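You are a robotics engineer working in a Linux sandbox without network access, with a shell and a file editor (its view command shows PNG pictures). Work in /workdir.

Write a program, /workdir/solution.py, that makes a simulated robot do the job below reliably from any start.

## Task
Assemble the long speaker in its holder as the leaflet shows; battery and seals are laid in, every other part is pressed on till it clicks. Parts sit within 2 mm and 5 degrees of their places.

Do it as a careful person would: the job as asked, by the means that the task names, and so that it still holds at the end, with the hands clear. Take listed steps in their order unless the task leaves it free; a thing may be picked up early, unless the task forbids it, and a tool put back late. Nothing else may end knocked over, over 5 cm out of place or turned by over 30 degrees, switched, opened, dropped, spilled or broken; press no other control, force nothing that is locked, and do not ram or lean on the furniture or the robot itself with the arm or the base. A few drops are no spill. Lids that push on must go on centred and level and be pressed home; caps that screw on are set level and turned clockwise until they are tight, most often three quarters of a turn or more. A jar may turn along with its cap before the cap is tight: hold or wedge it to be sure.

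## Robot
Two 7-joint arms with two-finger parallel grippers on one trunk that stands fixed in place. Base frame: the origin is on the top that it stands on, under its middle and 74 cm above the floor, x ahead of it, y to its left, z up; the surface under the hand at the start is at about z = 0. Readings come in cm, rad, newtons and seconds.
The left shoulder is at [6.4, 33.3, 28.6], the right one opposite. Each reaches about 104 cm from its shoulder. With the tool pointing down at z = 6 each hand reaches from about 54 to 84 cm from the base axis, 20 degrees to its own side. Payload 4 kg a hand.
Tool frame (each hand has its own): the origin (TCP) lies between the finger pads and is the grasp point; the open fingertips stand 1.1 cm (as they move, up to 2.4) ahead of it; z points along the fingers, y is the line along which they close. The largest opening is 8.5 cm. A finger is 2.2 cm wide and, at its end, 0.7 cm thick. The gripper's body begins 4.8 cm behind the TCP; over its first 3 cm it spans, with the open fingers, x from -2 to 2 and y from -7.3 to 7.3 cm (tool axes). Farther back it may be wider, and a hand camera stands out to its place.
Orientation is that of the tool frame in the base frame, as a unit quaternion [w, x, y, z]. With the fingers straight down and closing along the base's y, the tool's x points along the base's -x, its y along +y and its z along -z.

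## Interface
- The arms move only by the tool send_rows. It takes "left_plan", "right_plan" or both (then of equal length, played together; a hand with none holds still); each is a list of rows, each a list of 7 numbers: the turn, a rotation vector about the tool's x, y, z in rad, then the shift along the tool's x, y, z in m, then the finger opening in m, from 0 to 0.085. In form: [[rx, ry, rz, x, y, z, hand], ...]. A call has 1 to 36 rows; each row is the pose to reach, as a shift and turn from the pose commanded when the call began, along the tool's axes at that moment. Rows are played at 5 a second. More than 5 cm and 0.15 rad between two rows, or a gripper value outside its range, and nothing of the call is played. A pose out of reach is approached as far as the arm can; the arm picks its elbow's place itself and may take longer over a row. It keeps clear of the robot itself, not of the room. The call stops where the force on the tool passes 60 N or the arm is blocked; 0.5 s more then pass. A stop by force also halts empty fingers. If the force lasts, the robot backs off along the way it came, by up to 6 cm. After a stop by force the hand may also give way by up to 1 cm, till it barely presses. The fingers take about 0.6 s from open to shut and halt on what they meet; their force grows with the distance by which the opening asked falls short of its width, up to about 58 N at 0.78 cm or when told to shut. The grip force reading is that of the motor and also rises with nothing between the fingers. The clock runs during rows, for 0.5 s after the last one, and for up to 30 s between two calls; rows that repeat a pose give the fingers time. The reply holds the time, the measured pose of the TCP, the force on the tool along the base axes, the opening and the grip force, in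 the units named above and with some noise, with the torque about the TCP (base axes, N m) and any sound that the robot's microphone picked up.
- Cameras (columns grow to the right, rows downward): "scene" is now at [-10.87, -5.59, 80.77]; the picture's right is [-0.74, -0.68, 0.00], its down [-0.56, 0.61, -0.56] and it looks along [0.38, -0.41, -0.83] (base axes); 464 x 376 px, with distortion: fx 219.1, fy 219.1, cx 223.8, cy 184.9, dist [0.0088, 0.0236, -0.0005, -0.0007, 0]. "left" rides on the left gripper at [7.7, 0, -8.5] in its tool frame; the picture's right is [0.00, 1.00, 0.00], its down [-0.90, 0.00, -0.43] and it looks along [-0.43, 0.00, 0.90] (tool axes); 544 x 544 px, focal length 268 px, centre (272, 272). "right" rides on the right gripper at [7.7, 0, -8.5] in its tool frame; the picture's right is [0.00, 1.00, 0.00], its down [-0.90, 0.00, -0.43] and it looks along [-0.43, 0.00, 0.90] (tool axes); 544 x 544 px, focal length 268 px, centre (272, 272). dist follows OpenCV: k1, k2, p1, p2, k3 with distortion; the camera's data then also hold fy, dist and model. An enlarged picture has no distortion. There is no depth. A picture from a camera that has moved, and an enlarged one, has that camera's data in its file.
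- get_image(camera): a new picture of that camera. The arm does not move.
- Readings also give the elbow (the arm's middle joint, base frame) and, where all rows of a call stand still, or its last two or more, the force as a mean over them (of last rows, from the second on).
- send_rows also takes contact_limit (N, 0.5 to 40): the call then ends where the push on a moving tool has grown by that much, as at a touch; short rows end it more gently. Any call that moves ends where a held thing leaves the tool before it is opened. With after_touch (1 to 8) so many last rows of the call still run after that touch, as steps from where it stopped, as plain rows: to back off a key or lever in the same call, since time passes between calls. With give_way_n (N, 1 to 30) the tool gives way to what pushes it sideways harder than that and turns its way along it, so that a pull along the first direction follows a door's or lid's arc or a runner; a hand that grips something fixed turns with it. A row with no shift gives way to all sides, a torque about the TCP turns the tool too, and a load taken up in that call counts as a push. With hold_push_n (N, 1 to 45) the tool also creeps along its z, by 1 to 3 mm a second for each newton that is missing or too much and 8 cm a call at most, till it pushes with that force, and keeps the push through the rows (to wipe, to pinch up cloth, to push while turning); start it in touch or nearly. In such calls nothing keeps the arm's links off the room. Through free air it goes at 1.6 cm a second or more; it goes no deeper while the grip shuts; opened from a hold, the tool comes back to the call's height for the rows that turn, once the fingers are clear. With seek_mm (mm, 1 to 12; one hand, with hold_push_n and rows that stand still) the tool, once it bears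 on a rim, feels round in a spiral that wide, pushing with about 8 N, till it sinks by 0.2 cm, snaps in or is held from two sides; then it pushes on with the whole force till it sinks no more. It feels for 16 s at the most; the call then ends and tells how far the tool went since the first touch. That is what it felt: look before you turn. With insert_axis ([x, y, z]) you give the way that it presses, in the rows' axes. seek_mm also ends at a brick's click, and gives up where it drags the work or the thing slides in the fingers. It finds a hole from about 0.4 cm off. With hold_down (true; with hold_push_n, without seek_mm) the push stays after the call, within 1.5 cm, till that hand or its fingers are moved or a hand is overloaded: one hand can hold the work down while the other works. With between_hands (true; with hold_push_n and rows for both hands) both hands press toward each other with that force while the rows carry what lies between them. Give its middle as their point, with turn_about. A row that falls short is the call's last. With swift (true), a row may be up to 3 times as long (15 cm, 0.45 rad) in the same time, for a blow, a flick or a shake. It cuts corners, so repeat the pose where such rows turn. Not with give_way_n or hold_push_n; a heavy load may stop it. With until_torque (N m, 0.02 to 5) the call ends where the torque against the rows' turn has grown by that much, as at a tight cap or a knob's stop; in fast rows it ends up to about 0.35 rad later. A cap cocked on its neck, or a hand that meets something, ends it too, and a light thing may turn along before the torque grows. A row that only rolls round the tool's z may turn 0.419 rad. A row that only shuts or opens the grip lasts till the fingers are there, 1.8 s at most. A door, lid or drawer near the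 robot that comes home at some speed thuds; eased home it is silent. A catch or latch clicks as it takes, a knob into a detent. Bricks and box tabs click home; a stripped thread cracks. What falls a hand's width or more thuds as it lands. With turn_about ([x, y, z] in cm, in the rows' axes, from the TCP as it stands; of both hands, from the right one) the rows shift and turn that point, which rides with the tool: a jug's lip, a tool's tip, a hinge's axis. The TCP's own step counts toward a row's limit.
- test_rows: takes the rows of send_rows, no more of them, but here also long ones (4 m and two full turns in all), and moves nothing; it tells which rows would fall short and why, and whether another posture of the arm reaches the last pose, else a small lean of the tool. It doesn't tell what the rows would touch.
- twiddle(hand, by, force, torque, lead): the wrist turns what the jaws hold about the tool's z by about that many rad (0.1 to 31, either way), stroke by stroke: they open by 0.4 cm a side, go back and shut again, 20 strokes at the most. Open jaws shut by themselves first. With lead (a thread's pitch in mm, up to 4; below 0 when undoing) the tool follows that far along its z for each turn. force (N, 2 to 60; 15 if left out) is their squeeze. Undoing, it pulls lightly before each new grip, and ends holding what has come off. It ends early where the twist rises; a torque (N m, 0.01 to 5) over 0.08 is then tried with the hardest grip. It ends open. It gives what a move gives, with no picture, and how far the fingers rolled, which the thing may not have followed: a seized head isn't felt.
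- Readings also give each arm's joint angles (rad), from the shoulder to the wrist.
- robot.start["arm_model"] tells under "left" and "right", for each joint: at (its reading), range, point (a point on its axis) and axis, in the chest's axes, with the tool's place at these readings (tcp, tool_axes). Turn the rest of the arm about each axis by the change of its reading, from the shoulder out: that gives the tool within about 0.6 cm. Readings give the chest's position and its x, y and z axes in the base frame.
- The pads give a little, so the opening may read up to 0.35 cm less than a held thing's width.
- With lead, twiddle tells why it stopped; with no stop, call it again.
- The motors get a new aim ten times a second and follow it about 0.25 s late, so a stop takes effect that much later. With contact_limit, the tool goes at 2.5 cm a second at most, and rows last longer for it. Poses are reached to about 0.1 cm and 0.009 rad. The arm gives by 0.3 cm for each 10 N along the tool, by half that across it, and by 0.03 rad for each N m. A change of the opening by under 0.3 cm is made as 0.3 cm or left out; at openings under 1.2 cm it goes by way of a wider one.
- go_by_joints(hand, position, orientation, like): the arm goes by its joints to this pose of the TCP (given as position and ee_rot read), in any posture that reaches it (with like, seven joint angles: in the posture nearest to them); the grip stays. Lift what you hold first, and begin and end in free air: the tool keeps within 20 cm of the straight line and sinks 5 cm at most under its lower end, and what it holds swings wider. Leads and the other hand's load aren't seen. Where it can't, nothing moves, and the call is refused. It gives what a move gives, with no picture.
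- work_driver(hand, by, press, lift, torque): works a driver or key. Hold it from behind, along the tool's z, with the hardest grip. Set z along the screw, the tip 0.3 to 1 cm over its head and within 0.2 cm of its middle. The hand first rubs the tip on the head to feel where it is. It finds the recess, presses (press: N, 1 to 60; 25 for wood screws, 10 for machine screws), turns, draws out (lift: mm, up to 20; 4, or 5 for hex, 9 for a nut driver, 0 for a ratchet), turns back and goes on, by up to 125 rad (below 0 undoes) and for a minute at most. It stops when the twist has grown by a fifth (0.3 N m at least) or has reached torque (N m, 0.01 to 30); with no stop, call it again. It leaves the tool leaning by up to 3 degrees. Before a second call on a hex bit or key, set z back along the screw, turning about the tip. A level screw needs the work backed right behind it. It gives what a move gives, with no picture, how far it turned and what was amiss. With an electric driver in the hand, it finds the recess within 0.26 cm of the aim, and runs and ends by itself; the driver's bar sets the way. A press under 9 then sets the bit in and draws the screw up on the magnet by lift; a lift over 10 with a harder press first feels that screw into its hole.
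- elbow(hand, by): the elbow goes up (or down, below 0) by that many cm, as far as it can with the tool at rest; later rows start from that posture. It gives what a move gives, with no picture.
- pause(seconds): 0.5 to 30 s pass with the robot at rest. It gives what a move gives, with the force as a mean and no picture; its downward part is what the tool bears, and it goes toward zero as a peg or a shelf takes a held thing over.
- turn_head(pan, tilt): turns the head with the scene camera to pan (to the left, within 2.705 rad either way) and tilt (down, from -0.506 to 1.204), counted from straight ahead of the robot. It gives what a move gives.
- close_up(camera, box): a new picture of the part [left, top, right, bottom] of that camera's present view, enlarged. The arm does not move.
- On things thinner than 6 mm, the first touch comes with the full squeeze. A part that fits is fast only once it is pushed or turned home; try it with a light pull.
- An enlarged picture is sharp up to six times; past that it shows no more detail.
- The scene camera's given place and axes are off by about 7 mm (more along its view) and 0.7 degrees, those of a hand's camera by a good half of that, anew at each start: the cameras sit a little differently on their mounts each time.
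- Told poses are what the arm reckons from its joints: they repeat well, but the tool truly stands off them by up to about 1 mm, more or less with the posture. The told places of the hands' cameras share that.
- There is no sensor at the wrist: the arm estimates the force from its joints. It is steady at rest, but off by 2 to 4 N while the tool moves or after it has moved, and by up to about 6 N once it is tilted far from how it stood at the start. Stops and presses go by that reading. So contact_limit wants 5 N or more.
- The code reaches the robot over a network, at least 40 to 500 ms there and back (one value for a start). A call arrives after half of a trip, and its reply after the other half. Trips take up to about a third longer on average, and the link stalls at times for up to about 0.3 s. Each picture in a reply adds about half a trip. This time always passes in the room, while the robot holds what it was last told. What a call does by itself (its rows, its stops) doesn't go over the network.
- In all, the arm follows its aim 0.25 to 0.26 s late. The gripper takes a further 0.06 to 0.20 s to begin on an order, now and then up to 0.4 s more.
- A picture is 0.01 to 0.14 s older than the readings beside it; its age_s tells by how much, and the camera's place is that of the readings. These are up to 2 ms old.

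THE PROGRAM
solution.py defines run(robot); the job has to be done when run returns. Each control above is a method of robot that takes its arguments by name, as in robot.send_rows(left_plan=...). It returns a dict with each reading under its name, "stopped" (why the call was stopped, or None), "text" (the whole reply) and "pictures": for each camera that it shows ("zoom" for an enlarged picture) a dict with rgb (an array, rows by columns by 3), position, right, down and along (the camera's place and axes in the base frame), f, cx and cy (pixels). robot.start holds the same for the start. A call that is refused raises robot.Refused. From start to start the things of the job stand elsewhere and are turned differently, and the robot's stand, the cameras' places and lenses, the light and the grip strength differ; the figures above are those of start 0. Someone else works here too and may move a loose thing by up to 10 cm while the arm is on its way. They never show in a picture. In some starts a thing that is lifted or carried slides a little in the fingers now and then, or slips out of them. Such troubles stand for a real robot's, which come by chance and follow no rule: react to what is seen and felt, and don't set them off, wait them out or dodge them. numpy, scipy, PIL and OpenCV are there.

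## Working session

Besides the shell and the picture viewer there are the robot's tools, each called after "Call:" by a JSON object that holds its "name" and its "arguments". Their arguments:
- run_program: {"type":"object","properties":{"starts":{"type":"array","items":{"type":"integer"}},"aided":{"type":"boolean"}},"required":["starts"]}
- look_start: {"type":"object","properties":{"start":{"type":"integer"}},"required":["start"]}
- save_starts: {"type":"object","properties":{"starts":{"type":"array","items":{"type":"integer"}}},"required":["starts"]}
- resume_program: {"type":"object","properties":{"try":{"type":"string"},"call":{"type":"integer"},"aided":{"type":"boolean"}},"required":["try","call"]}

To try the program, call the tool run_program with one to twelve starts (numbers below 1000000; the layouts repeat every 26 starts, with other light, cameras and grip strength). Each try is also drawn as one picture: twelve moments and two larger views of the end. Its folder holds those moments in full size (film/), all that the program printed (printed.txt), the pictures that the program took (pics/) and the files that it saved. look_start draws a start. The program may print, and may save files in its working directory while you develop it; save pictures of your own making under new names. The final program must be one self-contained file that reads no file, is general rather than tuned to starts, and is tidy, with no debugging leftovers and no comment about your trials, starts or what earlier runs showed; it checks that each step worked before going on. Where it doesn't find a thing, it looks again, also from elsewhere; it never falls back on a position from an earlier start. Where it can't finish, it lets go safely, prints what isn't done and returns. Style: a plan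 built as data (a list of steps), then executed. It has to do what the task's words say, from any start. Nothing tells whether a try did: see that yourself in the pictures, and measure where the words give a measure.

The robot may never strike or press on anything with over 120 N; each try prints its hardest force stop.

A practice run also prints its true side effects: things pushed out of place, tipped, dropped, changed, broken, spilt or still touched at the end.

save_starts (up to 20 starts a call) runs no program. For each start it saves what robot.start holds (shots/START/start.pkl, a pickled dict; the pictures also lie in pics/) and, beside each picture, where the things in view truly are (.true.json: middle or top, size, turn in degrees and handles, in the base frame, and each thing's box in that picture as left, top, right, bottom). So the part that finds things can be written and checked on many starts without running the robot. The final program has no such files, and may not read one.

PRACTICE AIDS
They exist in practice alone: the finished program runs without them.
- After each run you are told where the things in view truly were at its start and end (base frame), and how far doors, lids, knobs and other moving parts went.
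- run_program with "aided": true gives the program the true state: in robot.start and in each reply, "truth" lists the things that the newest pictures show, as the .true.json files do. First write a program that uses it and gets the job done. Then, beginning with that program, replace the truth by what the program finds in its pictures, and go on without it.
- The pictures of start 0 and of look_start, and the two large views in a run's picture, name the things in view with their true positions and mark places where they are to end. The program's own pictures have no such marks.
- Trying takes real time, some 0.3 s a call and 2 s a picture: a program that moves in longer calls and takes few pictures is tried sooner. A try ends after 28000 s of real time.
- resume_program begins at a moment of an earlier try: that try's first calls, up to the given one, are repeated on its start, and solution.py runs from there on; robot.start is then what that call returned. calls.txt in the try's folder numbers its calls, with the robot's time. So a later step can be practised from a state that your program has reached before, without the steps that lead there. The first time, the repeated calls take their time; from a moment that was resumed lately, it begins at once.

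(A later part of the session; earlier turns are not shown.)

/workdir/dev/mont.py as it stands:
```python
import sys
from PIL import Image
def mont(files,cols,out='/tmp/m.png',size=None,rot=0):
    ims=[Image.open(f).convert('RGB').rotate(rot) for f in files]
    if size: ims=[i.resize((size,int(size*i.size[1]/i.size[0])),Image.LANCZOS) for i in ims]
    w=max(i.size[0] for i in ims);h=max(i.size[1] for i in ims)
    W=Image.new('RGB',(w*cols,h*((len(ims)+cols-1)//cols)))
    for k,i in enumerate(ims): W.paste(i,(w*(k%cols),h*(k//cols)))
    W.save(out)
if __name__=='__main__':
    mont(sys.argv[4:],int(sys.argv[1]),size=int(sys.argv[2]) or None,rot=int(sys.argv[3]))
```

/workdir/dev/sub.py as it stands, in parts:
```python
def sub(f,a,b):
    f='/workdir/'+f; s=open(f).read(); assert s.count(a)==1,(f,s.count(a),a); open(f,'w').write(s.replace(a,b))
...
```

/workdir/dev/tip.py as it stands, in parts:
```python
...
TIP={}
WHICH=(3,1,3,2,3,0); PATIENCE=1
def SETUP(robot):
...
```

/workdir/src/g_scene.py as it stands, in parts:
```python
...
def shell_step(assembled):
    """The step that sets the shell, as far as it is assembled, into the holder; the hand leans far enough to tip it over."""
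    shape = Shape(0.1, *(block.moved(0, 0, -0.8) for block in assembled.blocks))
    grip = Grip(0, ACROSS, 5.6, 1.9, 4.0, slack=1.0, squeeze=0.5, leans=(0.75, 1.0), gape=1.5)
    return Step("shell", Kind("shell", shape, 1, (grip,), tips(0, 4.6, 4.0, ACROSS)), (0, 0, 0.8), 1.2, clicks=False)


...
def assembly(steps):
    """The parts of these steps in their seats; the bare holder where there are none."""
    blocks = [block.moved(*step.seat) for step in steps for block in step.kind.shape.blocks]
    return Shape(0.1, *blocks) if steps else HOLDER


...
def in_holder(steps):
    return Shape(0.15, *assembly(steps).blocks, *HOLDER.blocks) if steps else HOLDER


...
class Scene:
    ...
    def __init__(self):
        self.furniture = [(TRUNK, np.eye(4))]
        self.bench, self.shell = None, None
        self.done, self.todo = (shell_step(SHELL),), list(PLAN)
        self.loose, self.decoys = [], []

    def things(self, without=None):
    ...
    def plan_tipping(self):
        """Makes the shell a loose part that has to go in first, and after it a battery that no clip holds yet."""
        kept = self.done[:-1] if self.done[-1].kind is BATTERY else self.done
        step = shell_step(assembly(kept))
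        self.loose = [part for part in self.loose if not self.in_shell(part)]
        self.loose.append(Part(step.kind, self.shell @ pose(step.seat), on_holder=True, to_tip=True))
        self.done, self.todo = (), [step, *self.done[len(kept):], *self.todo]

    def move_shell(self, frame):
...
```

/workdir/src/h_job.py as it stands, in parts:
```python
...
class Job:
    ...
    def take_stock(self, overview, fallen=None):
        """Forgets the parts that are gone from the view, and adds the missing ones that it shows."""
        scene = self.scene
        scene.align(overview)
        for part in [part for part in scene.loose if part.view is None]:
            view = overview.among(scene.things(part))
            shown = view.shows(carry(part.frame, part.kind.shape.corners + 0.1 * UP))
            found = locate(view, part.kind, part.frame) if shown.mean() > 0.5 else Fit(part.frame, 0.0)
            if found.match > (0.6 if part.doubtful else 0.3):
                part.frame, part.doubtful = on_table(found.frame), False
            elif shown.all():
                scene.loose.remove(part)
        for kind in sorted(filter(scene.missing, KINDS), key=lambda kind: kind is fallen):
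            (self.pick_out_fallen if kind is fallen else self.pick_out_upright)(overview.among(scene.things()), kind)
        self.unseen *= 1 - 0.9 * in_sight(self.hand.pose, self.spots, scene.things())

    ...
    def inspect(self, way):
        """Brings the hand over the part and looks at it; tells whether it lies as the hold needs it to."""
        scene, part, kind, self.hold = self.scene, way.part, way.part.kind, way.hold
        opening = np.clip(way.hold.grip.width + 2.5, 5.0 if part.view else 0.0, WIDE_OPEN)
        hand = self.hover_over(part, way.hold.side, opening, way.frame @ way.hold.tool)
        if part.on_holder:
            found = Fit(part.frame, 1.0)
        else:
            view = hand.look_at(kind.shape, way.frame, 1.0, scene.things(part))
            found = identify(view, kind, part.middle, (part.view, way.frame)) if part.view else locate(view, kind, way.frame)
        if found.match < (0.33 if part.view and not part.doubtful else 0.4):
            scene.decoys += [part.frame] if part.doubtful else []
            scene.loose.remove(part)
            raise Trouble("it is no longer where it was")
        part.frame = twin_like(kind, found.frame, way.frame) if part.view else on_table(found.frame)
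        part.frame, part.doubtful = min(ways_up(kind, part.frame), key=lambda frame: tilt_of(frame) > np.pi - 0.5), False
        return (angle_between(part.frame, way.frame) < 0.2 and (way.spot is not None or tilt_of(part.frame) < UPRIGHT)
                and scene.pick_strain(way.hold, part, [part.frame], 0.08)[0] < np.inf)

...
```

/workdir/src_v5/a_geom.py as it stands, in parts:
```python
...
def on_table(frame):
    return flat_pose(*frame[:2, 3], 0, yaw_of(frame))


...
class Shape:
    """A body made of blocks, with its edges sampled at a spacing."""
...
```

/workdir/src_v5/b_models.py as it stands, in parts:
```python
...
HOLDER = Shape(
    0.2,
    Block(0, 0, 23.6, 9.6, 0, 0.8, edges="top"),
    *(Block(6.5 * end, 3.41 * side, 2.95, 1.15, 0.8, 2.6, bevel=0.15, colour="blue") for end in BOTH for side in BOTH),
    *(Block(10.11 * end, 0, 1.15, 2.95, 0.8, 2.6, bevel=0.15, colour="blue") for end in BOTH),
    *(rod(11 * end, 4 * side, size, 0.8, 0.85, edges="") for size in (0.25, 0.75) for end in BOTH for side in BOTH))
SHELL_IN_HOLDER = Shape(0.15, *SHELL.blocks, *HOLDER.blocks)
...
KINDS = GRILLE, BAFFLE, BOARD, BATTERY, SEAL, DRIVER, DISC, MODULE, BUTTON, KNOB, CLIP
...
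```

```bash
cd /workdir; cat src/a_geom.py src/c_vision.py
```

```text
"""Assembles the long speaker in its holder, step by step as the leaflet shows.

Lengths are in cm and angles in rad unless a name says otherwise. A pose is a 4 x 4 matrix.
"""
from copy import copy
from dataclasses import astuple, dataclass, replace
from functools import cache, cached_property
from itertools import chain, islice, product, takewhile

import cv2
import numpy as np
from scipy import fft
from scipy.spatial.transform import Rotation


# ---------------------------------------------------------------- poses

def turn(axis, angle):
    cos, sin = np.cos(angle), np.sin(angle)
    if axis == "y":
        return np.array([[cos, 0, sin], [0, 1, 0], [-sin, 0, cos]])
    return np.array([[cos, -sin, 0], [sin, cos, 0], [0, 0, 1]])


def pose(position=(0, 0, 0), axes=None):
    result = np.eye(4)
    result[:3, 3] = position
    if axes is not None:
        result[:3, :3] = axes
    return result


def flat_pose(x, y, z, yaw):
    return pose((x, y, z), turn("z", yaw))


def nudge(step):
    """The pose for a step (x, y, z, rotation vector)."""
    return pose(step[:3], Rotation.from_rotvec(step[3:]).as_matrix())


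def step_of(frame):
    return np.r_[frame[:3, 3], Rotation.from_matrix(frame[:3, :3]).as_rotvec()]


def inverse(frame):
    return pose(-frame[:3, :3].T @ frame[:3, 3], frame[:3, :3].T)


def carry(frame, points):
    return np.asarray(points, float) @ frame[:3, :3].T + frame[:3, 3]


def shifted(frame, by):
    return pose(frame[:3, 3] + by, frame[:3, :3])


def at_height(frame, height):
    return pose((*frame[:2, 3], height), frame[:3, :3])


def on_table(frame):
    return flat_pose(*frame[:2, 3], 0, yaw_of(frame))


def yaw_of(frame):
    return np.arctan2(frame[1, 0], frame[0, 0])


def tilt_of(frame):
    return np.arccos(np.clip(frame[2, 2], -1, 1))


def angle_between(first, second):
    return np.linalg.norm(step_of(inverse(first) @ second)[3:])


def turned_about(frame, point, rotation):
    """The frame after a turn, given as a rotation vector, about a point of its own."""
    centre = carry(frame, point)
    return nudge(np.r_[centre, rotation]) @ shifted(frame, -centre)


def facing(direction):
    """Axes whose z points in the direction, and whose y is level."""
    return turn("z", np.arctan2(direction[1], direction[0])) @ turn("y", np.arctan2(np.hypot(*direction[:2]), direction[2]))


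def gap(first, second):
    """The distance between two poses, seen from above."""
    return np.linalg.norm(first[:2, 3] - second[:2, 3])


def unit(vectors):
    return vectors / np.maximum(np.linalg.norm(vectors, axis=-1, keepdims=True), 1e-9)


# ---------------------------------------------------------------- shapes

UP = np.array([0.0, 0.0, 1.0])


@dataclass(frozen=True)
class Block:
    """An upright prism over a rectangle with round corners; holes are blocks taken out of it."""
    x: float
    y: float
    length: float
    width: float
    foot: float
    top: float
    corner: float = 0.0
    bevel: float = 0.0
    holes: tuple = ()
    edges: str = "top foot side"
    colour: str = ""

    def moved(self, x, y, z):
        return replace(self, x=self.x + x, y=self.y + y, foot=self.foot + z, top=self.top + z,
                       holes=tuple(hole.moved(x, y, z) for hole in self.holes))

    @property
    def low(self):
        return np.array([self.x - self.length / 2, self.y - self.width / 2, self.foot])

    @property
    def high(self):
        return np.array([self.x + self.length / 2, self.y + self.width / 2, self.top])

    def outside(self, points):
        """How far points lie outside the outline, seen from above."""
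        a = np.abs(points[..., 0] - self.x) - self.length / 2 + self.corner
        b = np.abs(points[..., 1] - self.y) - self.width / 2 + self.corner
        side = np.hypot(np.maximum(a, 0), np.maximum(b, 0)) + np.minimum(np.maximum(a, b), 0) - self.corner
        for hole in self.holes:
            side = np.maximum(side, -hole.outside(points))
        return side

    def distance(self, points):
        side = self.outside(points)
        level = np.maximum(self.foot - points[..., 2], points[..., 2] - self.top)
        return np.hypot(np.maximum(side, 0), np.maximum(level, 0)) + np.minimum(np.maximum(side, level), 0)

    def hides(self, eye, points, grow=-0.02):
        """Which of the points the block hides from the eye."""
        rays = eye - points + 1e-9
        a, b = (self.low - grow - points) / rays, (self.high + grow - points) / rays
        enter = np.maximum(np.minimum(a, b).max(1), 0.004)
        leave = np.minimum(np.maximum(a, b).min(1), 1.0)
        hidden = enter < leave
        along = enter[hidden, None] + (leave - enter)[hidden, None] * np.linspace(0.01, 0.99, 7)
        inner = points[hidden, None] + along[..., None] * rays[hidden, None]
        hidden[hidden] = (self.outside(inner) < grow).any(1)
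        return hidden

    def outline(self, spacing):
        """Points round the outline, with their outward normals."""
        half = np.array([self.length, self.width]) / 2 - self.corner
        corners = half * np.array([[1, 1], [-1, 1], [-1, -1], [1, -1]])
        points, angles = [], []
        for k in range(4):
            start, end = corners[k - 1], corners[k]
            for t in spread(np.linalg.norm(end - start), spacing):
                points.append(start + (end - start) * t)
                angles.append(k * np.pi / 2)
            for t in spread(self.corner * np.pi / 2, spacing):
                points.append(end)
                angles.append((k + t) * np.pi / 2)
        normals = np.c_[np.cos(angles), np.sin(angles), np.zeros(len(angles))]
        return np.c_[np.reshape(points, (-1, 2)) + (self.x, self.y), normals[:, 2]] + self.corner * normals, normals

    def skin(self, spacing):
        """Points all over the block's surface."""
        heights = np.linspace(self.foot, self.top, int((self.top - self.foot) / spacing) + 2)
        faces = grid(self.low, self.high, (spacing, spacing, 99))
        return np.vstack([faces[self.outside(faces) <= 0], *(self.outline(spacing)[0] + height * UP for height in heights)])

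    def edge_samples(self, spacing, sign=1):
        """Rows of (core point, one face's normal, the other's, radius) along the block's edges."""
        points, normals = self.outline(spacing)
        normals = normals * sign
        rows = []
        for name, level, face in (("top", self.top, UP), ("foot", self.foot, -UP)):
            if name in self.edges:
                core = points + level * UP - self.bevel * (normals + face)
                rows.append(np.c_[core, normals, np.tile(np.r_[face, self.bevel], (len(core), 1))])
        if "side" in self.edges and sign > 0:
            radius, height = max(self.corner, self.bevel), self.top - self.foot - 2 * self.bevel
            for a, b in ((1, 1), (-1, 1), (-1, -1), (1, -1)):
                x, y = self.x + a * (self.length / 2 - radius), self.y + b * (self.width / 2 - radius)
                for t in spread(height, spacing):
                    rows.append([[x, y, self.foot + self.bevel + t * height, a, 0, 0, 0, b, 0, radius]])
        rows += [hole.edge_samples(spacing, -1) for hole in self.holes]
        return np.vstack(rows) if rows else np.zeros((0, 10))


def spread(length, spacing):
    count = int(length / spacing + 0.4321)
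    return (np.arange(count) + 0.5) / max(count, 1)


def grid(low, high, spacing):
    """Points that fill a box up to its sides, no farther apart than the spacing."""
    counts = np.ceil((high - low) / spacing).astype(int) + 1
    return np.stack(np.meshgrid(*map(np.linspace, low, high, counts)), axis=-1).reshape(-1, 3)


def rod(x, y, diameter, foot, top, **rest):
    return Block(x, y, diameter, diameter, foot, top, diameter / 2, **rest)


class Shape:
    """A body made of blocks, with its edges sampled at a spacing."""

    def __init__(self, spacing, *blocks):
        self.spacing, self.blocks = spacing, blocks
        self.samples = np.vstack([block.edge_samples(spacing) for block in blocks])
        self.low, self.high = np.min([block.low for block in blocks], 0), np.max([block.high for block in blocks], 0)
        self.middle = (self.low + self.high) / 2
        self.corners = grid(self.low, self.high, 999)
        self.radius = np.linalg.norm(self.high - self.low) / 2
        self.box = Block(*self.middle[:2], *(self.high - self.low)[:2], self.low[2], self.high[2])

    @cached_property
    def solids(self):
        """The blocks, with all that have no holes rolled into one whose measures are arrays."""
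        plain = [astuple(block)[:7] for block in self.blocks if not block.holes]
        return [block for block in self.blocks if block.holes] + ([Block(*np.transpose(plain))] if plain else [])

    def distance(self, points):
        return np.min([block.distance(points[:, None]).min(1) for block in self.solids], axis=0)

    def hides(self, eye, points, grow=-0.02):
        hidden = self.box.hides(eye, points, max(grow, 0.01))
        if hidden.any():
            hidden[hidden] = np.any([block.hides(eye, points[hidden], grow) for block in self.blocks], axis=0)
        return hidden

    @cached_property
    def hull(self):
        return Shape(50.0, self.box)

    @cached_property
    def sketch(self):
        """The shape with every edge that a picture might show, clear or not."""
        return Shape(self.spacing, *(replace(block, edges="top foot side") for block in self.blocks))

    @cached_property
    def skin(self):
        return np.vstack([block.skin(max(self.radius / 30, 0.14)) for block in self.blocks])

    @cached_property
    def paint(self):
        """For each colour, points on the faces that have it."""
        return {colour: np.vstack([block.skin(self.radius / 12) for block in self.blocks if block.colour == colour])
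                for colour in {block.colour for block in self.blocks} - {""}}

    def edges_seen(self, eye):
        """Points and directions of the edges that an eye (in the shape's frame) sees."""
        core, first, second = self.samples[:, :3], self.samples[:, 3:6], self.samples[:, 6:9]
        radius = self.samples[:, 9]
        sight, along, middle = unit(eye - core), np.cross(first, second), unit(first + second)
        faces = ((first * sight).sum(1) > 0).astype(int) + ((second * sight).sum(1) > 0)
        grazing = unit(np.cross(along, sight))
        grazing *= np.sign((grazing * middle).sum(1, keepdims=True))
        points = core + radius[:, None] * np.where(faces[:, None] == 1, grazing, middle)
        keep = (faces == 1) | (faces == 2) & (radius < 0.13)
        keep[keep] = ~self.hides(eye, points[keep] + 0.02 * sight[keep], -0.02 - self.blocks[0].bevel / 3)
        return points[keep], along[keep]


# ---------------------------------------------------------------- fitting shapes to pictures

def camera_pose(picture):
    left, _, right = np.linalg.svd(np.c_[picture["right"], picture["down"], picture["along"]])
    return pose(picture["position"], left @ right)


class View:
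    """A picture with its camera's pose, and the known (shape, frame) pairs that may hide things in it."""

    def __init__(self, picture, camera, known=()):
        self.rgb, self.camera, self.known, self.mask = picture["rgb"], camera, list(known), None
        self.eye, self.size = camera[:3, 3], np.array(self.rgb.shape[1::-1])
        self.focal, self.centre = picture["f"], np.array([picture["cx"], picture["cy"]]) - 0.5
        self.tone = np.log(cv2.GaussianBlur(self.rgb.astype(np.float32), (0, 0), 0.8) + 20)

    def among(self, things):
        """The same view with more things known."""
        view = copy(self)
        view.known, view.mask = self.known + list(things), None
        return view

    def depth(self, points):
        return np.maximum((points - self.eye) @ self.camera[:3, 2], 1e-3)

    def project(self, points):
        return self.centre + self.focal * ((points - self.eye) @ self.camera[:3, :2]) / self.depth(points)[..., None]

    def shows(self, points):
        pixels = self.project(points)
        seen = ((pixels > 4) & (pixels < self.size - 5)).all(1)
        for shape, frame in self.known:
            back = inverse(frame)
            seen[seen] = ~shape.hides(carry(back, self.eye), carry(back, points[seen]), 0.06)
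        return seen

    def edges(self, shape, frame):
        """The shape's visible edge points, their pixels and the edges' normals in the picture."""
        points, directions = shape.edges_seen(carry(inverse(frame), self.eye))
        points, directions = carry(frame, points), directions @ frame[:3, :3].T
        seen = self.shows(points)
        points, pixels = points[seen], self.project(points[seen])
        tangents = unit(self.project(points + 1e-3 * directions[seen]) - pixels)
        return points, pixels, tangents[:, ::-1] * (-1, 1)

    def unexplained(self, pixels):
        """Which of the pixels are away from the edges of the known things."""
        if self.mask is None:
            self.mask = np.ones(self.tone.shape[:2], np.float32)
            for shape, frame in self.known:
                points = carry(frame, shape.sketch.edges_seen(carry(inverse(frame), self.eye))[0])
                points = points[self.shows(points + 0.2 * unit(self.eye - points))]
                for pixel, depth in zip(np.rint(self.project(points)).astype(int).tolist(), self.depth(points)):
                    cv2.circle(self.mask, pixel, round(0.16 * self.focal / depth), 0, -1)
        return sample(self.mask, pixels) > 0.5

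    def support(self, shape, frame):
        """The normals of the shape's unexplained edge points, how well each is borne out, and their share of all."""
        points, pixels, normals = self.edges(shape, frame)
        fresh = self.unexplained(pixels[None])[0] if len(points) else []
        if sum(fresh) < 6:
            return np.zeros((0, 2)), np.zeros(0), 0.0
        weights = self.nearest_edges(pixels[fresh], normals[fresh], max(0.02 * self.focal / np.median(self.depth(points)), 1))[1]
        return normals[fresh], 3 * weights / (1 + 2 * weights), sum(fresh) / len(shape.edges_seen(carry(inverse(frame), self.eye))[0])

    def evidence(self, shape, frame):
        """How much of the shape the unexplained edges bear out, from 0 to 1, in the direction where that is least."""
        normals, weights, share = self.support(shape, frame)
        expected = normals.T @ normals + 0.03 * max(len(normals), 1) * np.eye(2)
        return np.linalg.eigvals(np.linalg.solve(expected, (normals.T * weights) @ normals)).real.min() * min(share / 0.6, 1)

    def spot_behind(self, pixel):
        """Where the line of sight through a pixel meets the table or a known thing."""
        ray = self.camera[:3, :3] @ np.r_[(pixel - self.centre) / self.focal, 1]
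        points = np.linspace(self.eye, self.eye + ray * self.eye[2] / max(-ray[2], 0.2), 200)[10:]
        inside = np.any([shape.distance(carry(inverse(frame), points)) < 0.2 for shape, frame in self.known], axis=0)
        return points[inside.argmax() if inside.any() else -1]

    def points_at(self, height):
        """For each pixel, the point at that height on its line of sight."""
        pixels = np.stack(np.meshgrid(*map(np.arange, self.size)), axis=-1)
        rays = (pixels - self.centre) / self.focal @ self.camera[:3, :2].T + self.camera[:3, 2]
        return self.eye + rays * (height - self.eye[2]) / rays[..., 2:]

    def apart(self, shape, first, second):
        """How far apart the shape looks in two frames."""
        points = [carry(frame, shape.corners) for frame in (first, second)]
        pixels = np.linalg.norm(self.project(points[0]) - self.project(points[1]), axis=1)
        return (pixels * self.depth(points[0])).mean() / self.focal

    def nearest_edges(self, pixels, normals, reach):
        """For each pixel, the way along its normal to the likeliest edge, and that edge's weight."""
        span = int(3 * reach) + 3
        steps = np.arange(-span, span + 0.1, 0.5)
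        line = pixels[:, None] + steps[:, None] * normals[:, None]
        aside = normals[:, None, ::-1] * (-1, 1)
        profile = np.mean([sample(self.tone, line + k * aside) for k in range(-2, 3)], axis=0)
        slope, steps = np.linalg.norm(profile[:, 4:] - profile[:, :-4], axis=2) / 2, steps[3:-3]
        before, here, after = slope[:, :-2], slope[:, 1:-1], slope[:, 2:]
        weight = (here >= before) * (here > after) * (here > 0.012) * here / (here + 0.06)
        weight = weight * np.exp(-steps ** 2 / (2 * reach ** 2))
        best = np.arange(len(pixels)), weight.argmax(1)
        bend = np.minimum(before[best] - 2 * here[best] + after[best], -1e-9)
        return steps[best[1]] + 0.5 * np.clip(0.5 * (before[best] - after[best]) / bend, -1, 1), weight[best]

    def agreement(self, shape, frame, pivot, steps, grain):
        """How well the shape's edges lie along those in the picture after each of the pivot's steps."""
        points, _, normals = self.edges(shape, frame)
        if len(points) < 3:
            return np.zeros(len(steps))
        few = slice(None, None, len(points) // 160 + 1)
        local, blur = carry(inverse(pivot), points[few]), grain * self.focal / np.median(self.depth(points))
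        moved = carry(pivot, local @ Rotation.from_rotvec(steps[:, 3:]).as_matrix().transpose(0, 2, 1) + steps[:, None, :3])
        pixels = self.project(moved).clip(0, self.size - 1)
        low, high = np.maximum(pixels.min((0, 1)) - 8, 0).astype(int), (pixels.max((0, 1)) + 8).astype(int)
        field = cv2.GaussianBlur(edge_field(self.tone[low[1]:high[1], low[0]:high[0]]), (0, 0), max(blur, 0.5))
        return (sample(field, pixels - low) * doubled(normals[few])).sum(2).mean(1)


def sample(image, pixels):
    return cv2.remap(image, pixels.astype(np.float32), None, cv2.INTER_LINEAR, borderMode=cv2.BORDER_REPLICATE)


def doubled(directions):
    """Directions in a plane with their angles doubled, so that opposite ones are the same."""
    x, y = directions[..., 0], directions[..., 1]
    return np.stack([x * x - y * y, 2 * x * y], axis=-1)


def edge_field(tone):
    """For each pixel, the doubled normal of the edge through it, as long as the edge is clear (up to 1)."""
    slopes = np.stack([cv2.Sobel(tone, cv2.CV_32F, *order, scale=1 / 8) for order in ((1, 0), (0, 1))], axis=-1)
    strength = np.sqrt((slopes ** 2).sum((2, 3)))
    return doubled(slopes).sum(2) / (strength * (strength + 0.08) + 1e-9)[..., None]


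@dataclass
class Fit:
    frame: np.ndarray
    match: float


SCATTER = np.random.default_rng(0).normal(size=(5000, 6))


def find(views, shape, frame, leeway, pivot=None, grain=0.06):
    """The best fit from the frame itself and from the likeliest of many poses round it."""
    pivot = frame if pivot is None else pivot
    steps, starts = SCATTER * leeway, [np.zeros(6)]
    scores = sum(view.agreement(shape, frame, pivot, steps, grain) for view in views)
    for _ in range(3):
        starts.append(steps[scores.argmax()])
        scores[np.linalg.norm((steps - starts[-1]) * (1, 1, 1, 3, 3, 3), axis=1) < 3 * grain] = -1
    return max((fit(views, shape, frame, leeway, pivot, 2 * grain, start) for start in starts), key=lambda found: found.match)


def fit(views, shape, frame, leeway, pivot=None, reach=0.15, step=(0, 0, 0, 0, 0, 0)):
    """Moves the frame, beginning with the step, till the shape's edges lie on those in the views.

    The leeway tells how far it is likely to move along and about the pivot's axes.
    """
    pivot = frame if pivot is None else pivot
    held, stiffness = inverse(pivot) @ frame, np.diag(1 / np.maximum(leeway, 1e-5) ** 2)
    step, match = np.array(step, float), 0.0
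    for width in np.geomspace(reach, 0.02, 5).tolist() + [0.02]:
        now = pivot @ nudge(step)
        rows = np.vstack([edge_rows(view, shape, now @ held, now, width) for view in views])
        if len(rows) < 12:
            return Fit(frame, 0.0)
        slopes, gaps, scales, weights = rows[:, :6], rows[:, 6], rows[:, 7], rows[:, 8]
        change = np.zeros(6)
        for _ in range(4):
            trust = weights / (1 + ((gaps - slopes @ change) / scales) ** 2) * 40 / len(rows) / (scales / 2) ** 2
            change = np.linalg.solve((slopes.T * trust) @ slopes + stiffness, (slopes.T * trust) @ gaps - stiffness @ step)
        step, match = step + change, weights.mean()
    return Fit(pivot @ nudge(step) @ held, match)


def edge_rows(view, shape, frame, pivot, width):
    """For each edge point: its slopes by a step of the pivot, its gap, the gap's scale and a weight."""
    points, pixels, normals = view.edges(shape, frame)
    if len(points) < 3:
        return np.zeros((0, 9))
    pixel_size = view.depth(points) / view.focal
    reach = max(width / np.median(pixel_size), 1.0)
    gaps, weights = view.nearest_edges(pixels, normals, reach)
    outward = ((pixels - view.centre) * normals).sum(1) / view.focal
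    slopes = np.c_[normals, -outward] @ view.camera[:3, :3].T @ pivot[:3, :3]
    return np.c_[slopes, np.cross(carry(inverse(pivot), points), slopes), gaps * pixel_size, reach * pixel_size, weights]
```

```bash
cd /workdir; cat dev/sub.py; python - <<'E'
import sys; sys.path.insert(0,'dev')
from sub import sub
sub('src/g_scene.py','''    return Shape(0.15, *assembly(steps).blocks, *HOLDER.blocks) if steps else HOLDER''','''    return Shape(0.15, *assembly(steps).blocks, *HOLDER.blocks) if steps else SHELL_IN_HOLDER''')
sub('src/g_scene.py','(0, 0, 0.8), 1.2, clicks=False)','(0, 0, 0.8), 0.4, clicks=False)')
sub('src/g_scene.py','''        self.loose, self.decoys = [], []
''','''        self.kinds, self.loose, self.decoys = KINDS, [], []
''')
sub('src/g_scene.py','''        self.done, self.todo = (), [step, *self.done[len(kept):], *self.todo]
''','''        self.kinds, self.done, self.todo = (step.kind, *KINDS), (), [step, *self.done[len(kept):], *self.todo]
''')
sub('src/h_job.py','sorted(filter(scene.missing, KINDS), key','sorted(filter(scene.missing, scene.kinds), key')
sub('src/h_job.py','''if part.view else on_table(found.frame)
        part.frame, part.doubtful''','''if part.view or part.on_holder else on_table(found.frame)
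        part.frame, part.doubtful''')
E
W=190 dev/lg.sh 061_start1056 | awk '/TIP_OUT/{f=1} f' | grep -v "^\[[0-9]*\] [lr] " | head -90
```

```text
def sub(f,a,b):
    f='/workdir/'+f; s=open(f).read(); assert s.count(a)==1,(f,s.count(a),a); open(f,'w').write(s.replace(a,b))
def between(f,a,b,new):
    """replace from a (incl.) up to b (excl.)"""
    f='/workdir/'+f; s=open(f).read(); assert s.count(a)==1,(f,s.count(a),a); i=s.index(a); j=s.index(b,i+1) if b else len(s); open(f,'w').write(s[:i]+new+s[j:])
[153] TIP_OUT 
[163] SPILT at [ 38.8 -13.9 14.3] [('battery pack', [39.6, -22.2, 1.1], 90), ('white battery clip', [27.6, 10.8, 0.7], 0), ('circuit board', [7.9, 9.9, 2.2], 0), ('red wireless module', [18.
[167] FIT sight_held match 0.65 [ 0.006 0.012 0.028 -0. 0.002 0.001]
[167] FIND 054_sight_held_shell match 0.66 [0.016 0.013 0.048 0. 0.001 0.001] at [19.07 6.43 3.64] -90
[168] FIND 055_sight_shell_bare match 0.89 [ 0. -0.012 -0. -0. -0. 0.001] at [19.04 9.96 -0. ] -90
[168] LOWER [19.06 9.23 4.18]
[185] FIND 056_sight_shell_bare match 0.83 [-0.184 0.007 -0.087 -0. 0.005 -0.001] at [19.05 10.14 -0.09] -90
[186] FIND 057_sight_seat_shell match 0.70 [ 0.025 -0.022 0.056 0.001 0.001 0.001] at [19.03 10.11 0.77] -90
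[186] SEAT aside 0.04 above 0.07
[186] PERFORM battery real 435
[193] ROUND 058_round left [40. -9. 20.]
[193] FIND 059_align_shell match 0.68 [ 0.101 -0.124 0.012 -0. -0. -0. ] at [18.93 10.04 0.01] -90
[193] LOCATE 060_take_stock_knob match 0.38 [-0.415 -0.113 0.003 -0. -0. -0. ] at [ 36.83 -22.32 0. ] 0
[193] seen clip 0.74@27.6,10.8,0.0 0.39@10.8,-15.1,-0.0 0.39@43.5,-25.9,-0.0 0.31@28.4,9.7,0.0
[194] seen clip 0.68@27.6,10.8,0.0 0.25@25.7,11.2,0.0 0.18@25.6,12.0,-0.0 0.17@26.7,9.9,-0.0
[194] RECOG 061_recognise_clip match 0.70 at [27.58 10.81 0.02] 98
[194] seen battery 0.46@40.2,-22.3,0.0 0.42@39.3,-22.3,0.0 0.26@39.0,-24.1,-0.0
[195] seen battery 0.35@39.4,-22.3,0.0 0.32@40.2,-22.2,0.0 0.30@37.2,-23.7,-0.0 0.26@38.8,-24.0,-0.0
[195] RECOG 062_recognise_battery match 0.51 at [ 39.35 -22.49 0.01] 179
[195] IDENT 063_identify_battery match 0.59 at [ 40.12 -21.11 3.01] up [-0.16 0.98 0.08] tilt 85 10s
[195] truth [([39.6, -22.2, 1.1], -2.0, 90)]
[199] FIND 064_align_shell match 0.71 [ 0.019 -0.014 -0.03 -0. -0. -0. ] at [18.91 10.02 -0.03] -90
[199] INSTALL battery
[199] choose took 3.2
[199] INSPECT battery [ 40.1 -21.1 3. ] tilt 85 left lean 0 w 6.7 low 2.01 gcost 0.3 cost 7.9 close [ 0.98 -0.19 0. ] -> spot [ 26.7 -29.6 1.1] tilt 22
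[203] seen battery 0.54@39.6,-22.4,-0.0 0.40@40.4,-22.4,0.0 0.31@42.3,-22.5,-0.0 0.31@37.5,-23.7,0.0
[203] RECOG 065_recognise_battery match 0.48 at [ 39.63 -22.56 0.01] 178
[203] IDENT 066_identify_battery match 0.00 at [ 40.03 -21.01 3.27] up [ 0.34 -0.52 0.78] tilt 38 9s
[203] truth [([39.6, -22.2, 1.1], -2.0, 90)]
[203] TROUBLE it is no longer where it was
[203] RECOVER 
[209] FIND 067_align_shell match 0.71 [ 0.011 0.003 -0.04 -0. -0. 0. ] at [18.92 10.01 -0.04] -90
[209] CHANGES 068_changes 1044
[216] ROUND 069_round left [40. -9. 20.]
[216] FIND 070_align_shell match 0.68 [-0.029 -0.016 0.014 -0. 0. 0. ] at [18.9 10.04 0.01] -90
[216] LOCATE 071_take_stock_knob match 0.34 [-0.024 -0.013 -0. -0. -0. 0. ] at [ 36.81 -22.33 -0. ] 0
[216] seen battery 0.47@40.2,-22.3,0.0 0.44@39.3,-22.3,0.0 0.30@39.2,-24.0,0.0
[217] seen battery 0.40@39.4,-22.3,0.0 0.31@40.2,-22.2,-0.0 0.31@37.2,-23.8,0.0 0.23@39.1,-24.1,-0.0
[217] RECOG 072_recognise_battery match 0.46 at [ 39.34 -22.25 0.02] 178
[217] IDENT 073_identify_battery match 0.43 at [ 39.76 -21.39 2.79] up [-0. 0.63 0.78] tilt 39 6s
[217] truth [([39.6, -22.2, 1.1], -2.0, 90)]
[218] seen battery 0.31@37.3,-23.8,0.0 0.23@39.1,-24.1,-0.0
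[218] RECOG 074_recognise_battery match 0.22 at [ 36.92 -24.07 0. ] 63
[218] IDENT 075_identify_battery match 0.43 at [ 39.77 -21.41 3.21] up [-0.77 0.39 0.5 ] tilt 60 6s
[218] truth [([39.6, -22.2, 1.1], -2.0, 90)]
[219] RECOG 076_recognise_battery match 0.00 at [ 44.61 -27.19 0. ] 0
[219] IDENT 077_identify_battery match 0.00 at [ 43.8 -23.32 0.81] up [0. 0. 1.] tilt 0 5s
[219] truth [([39.6, -22.2, 1.1], -2.0, 90)]
[220] RECOG 078_recognise_battery match 0.00 at [44.89 -7.4 0. ] 0
[220] IDENT 079_identify_battery match 0.00 at [45.38 -5.48 0.62] up [ 0.34 -0. 0.94] tilt 20 9s
[220] truth [([39.6, -22.2, 1.1], -2.0, 90)]
[221] seen battery 0.44@40.2,-22.3,-0.0 0.39@39.4,-22.3,0.0 0.33@37.3,-23.6,-0.0 0.25@39.3,-24.2,-0.0
[221] RECOG 080_recognise_battery match 0.47 at [ 39.34 -22.26 0.01] 178
[221] IDENT 081_identify_battery match 0.28 at [ 40.2 -21.11 3.14] up [ 0.48 -0.51 0.71] tilt 45 6s
[221] truth [([39.6, -22.2, 1.1], -2.0, 90)]
[221] INSTALL battery
[221] choose took 1.4
[221] INSPECT battery [ 39.8 -21.4 3.2] tilt 60 left lean 0 w 2.5 low 4.84 gcost 4.9 cost 10.5 close [-0.97 -0.23 0. ] -> spot [ 26.9 -26. 0.4] tilt 12
[225] seen battery 0.42@39.6,-22.2,0.0 0.27@38.7,-22.2,0.0 0.14@38.8,-19.8,-0.0
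[225] RECOG 082_recognise_battery match 0.42 at [ 39.6 -22.19 0.01] -2
[225] IDENT 083_identify_battery match 0.44 at [ 39.39 -22.54 2.8 ] up [-0. -0.9 0.43] tilt 64 9s
[225] truth [([39.6, -22.2, 1.1], -2.0, 90)]
[225] choose took 3.1
[225] INSPECT battery [ 39.4 -22.5 2.8] tilt 116 left lean 0 w 6.7 low 1.97 gcost 0.0 cost 6.0 close [ 0.96 -0.29 -0. ] -> spot [ 26.9 -26. 2.3] tilt 167
[229] seen battery 0.48@39.6,-22.3,0.0 0.44@40.4,-22.3,-0.0 0.33@38.8,-22.3,0.0 0.31@42.3,-22.4,-0.0
[229] RECOG 084_recognise_battery match 0.51 at [ 39.62 -22.55 0.04] 178
[229] IDENT 085_identify_battery match 0.51 at [ 39.62 -22.55 0.85] up [-0. 0. 1.] tilt 0 9s
[229] truth [([39.6, -22.2, 1.1], -2.0, 90)]
[229] choose took 3.0
[229] INSPECT battery [ 39.6 -22.5 0.8] tilt 0 left lean -5 w 2.2 low 0.80 gcost 0.0 cost 5.3 close [-0.03 -1. 0. ]
[233] seen battery 0.34@39.8,-22.4,0.0
[233] RECOG 086_recognise_battery match 0.40 at [ 38.96 -22.4 0.01] -2
[233] IDENT 087_identify_battery match 0.00 at [ 40.74 -22.31 2.3 ] up [ 0. -1. 0.] tilt 90 9s
[233] truth [([39.6, -22.2, 1.1], -2.0, 90)]
[233] TROUBLE it is no longer where it was
[233] RECOVER 
[240] FIND 088_align_shell match 0.73 [ 0.044 0.021 -0.028 -0. 0. -0. ] at [18.92 10. -0.03] -90
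[240] CHANGES 089_changes 3179
[247] ROUND 090_round left [40. -9. 20.]
[247] FIND 091_align_shell match 0.68 [-0.069 0.014 0.012 -0. 0. 0. ] at [18.93 10.07 0.01] -90
[247] LOCATE 092_take_stock_knob match 0.38 [ 0.044 0.035 0.001 -0. 0. -0. ] at [ 36.85 -22.3 0. ] 0
[247] seen battery 0.50@40.2,-22.3,-0.0 0.40@39.4,-22.3,0.0 0.26@39.3,-24.2,-0.0
[248] seen battery 0.38@39.4,-22.3,0.0 0.36@37.4,-23.7,0.0 0.34@40.2,-22.3,0.0 0.23@39.3,-24.2,-0.0
[248] RECOG 093_recognise_battery match 0.52 at [ 39.37 -22.23 0.02] 178
[248] IDENT 094_identify_battery match 0.59 at [ 40.2 -21.22 3.01] up [0.2 0.97 0.13] tilt 83 6s
[248] truth [([39.6, -22.2, 1.1], -2.0, 90)]
[248] INSTALL battery
[248] choose took 3.0
[248] INSPECT battery [ 40.2 -21.2 3. ] tilt 83 left lean 0 w 6.6 low 1.92 gcost 1.0 cost 7.0 close [-1. -0.05 0. ] -> spot [ 26.9 -25.8 0.4] tilt 14
[251] seen battery 0.35@40.5,-22.1,0.0 0.35@39.6,-22.1,0.0 0.33@38.9,-22.0,0.0 0.24@42.2,-21.8,-0.0
```

```bash
cd /workdir; grep -h "LOCATE.*take_stock" runs/05[125]_*/log.txt runs/060_*/log.txt | awk '{n=$3; sub(/^[0-9]*_take_stock_/,"",n); b=int($5*10)/10; c[n" "b]++} END{for(k in c) print k,c[k]}' | sort; echo; grep -h "LOCATE.*inspect" runs/05[125]_*/log.txt runs/060_*/log.txt | awk '{n=$3; sub(/^[0-9]*_inspect_/,"",n); b=int($5*10)/10; c[n" "b]++} END{for(k in c) print k,c[k]}' | sort | tr '\n' ';'; python dev/mont.py 3 420 0 runs/061_start1056/060_take_stock_knob.jpg runs/061_start1056/063_identify_battery.jpg runs/061_start1056/066_identify_battery.jpg
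```

```text
clip 0.4 1
grille 0.3 1
grille 0.4 1
knob 0.4 5

baffle 0 1;baffle 0.6 5;baffle 0.7 27;bass_disc 0.6 21;bass_disc 0.7 14;battery 0.6 4;battery 0.7 30;battery 0.8 4;board 0 1;board 0.6 2;board 0.7 30;board 0.8 4;button 0.6 1;button 0.7 30;button 0.8 2;clip 0.3 1;clip 0.4 1;clip 0.5 3;clip 0.6 6;clip 0.7 35;clip 0.8 1;driver 0.7 68;driver 0.8 9;grille 0.5 1;grille 0.7 4;grille 0.8 38;knob 0 1;knob 0.3 1;knob 0.5 4;knob 0.6 23;knob 0.7 5;module 0.6 16;module 0.7 30;module 0.8 6;seal 0.3 1;seal 0.7 2;seal 0.8 73;
```

View /tmp/m.png

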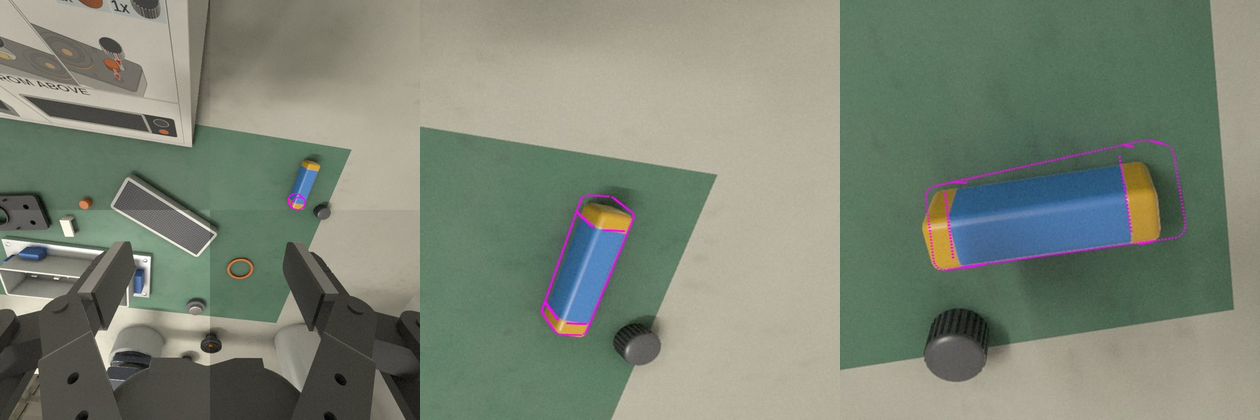

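```bash
cd /workdir; python - <<'E'
import sys; sys.path.insert(0,'dev')
from sub import sub
sub('src/h_job.py','(0.6 if part.doubtful else 0.3):','(0.6 if part.doubtful else 0.42):')
sub('dev/tip.py','WHICH=(3,1,3,2,3,0)','WHICH=(3,1,3,3,3,0)')
E
rm -rf dev/tick; mkdir dev/tick; dev/build.sh dev/dbg.py dev/tip.py
```

```text
2589 solution.py
```

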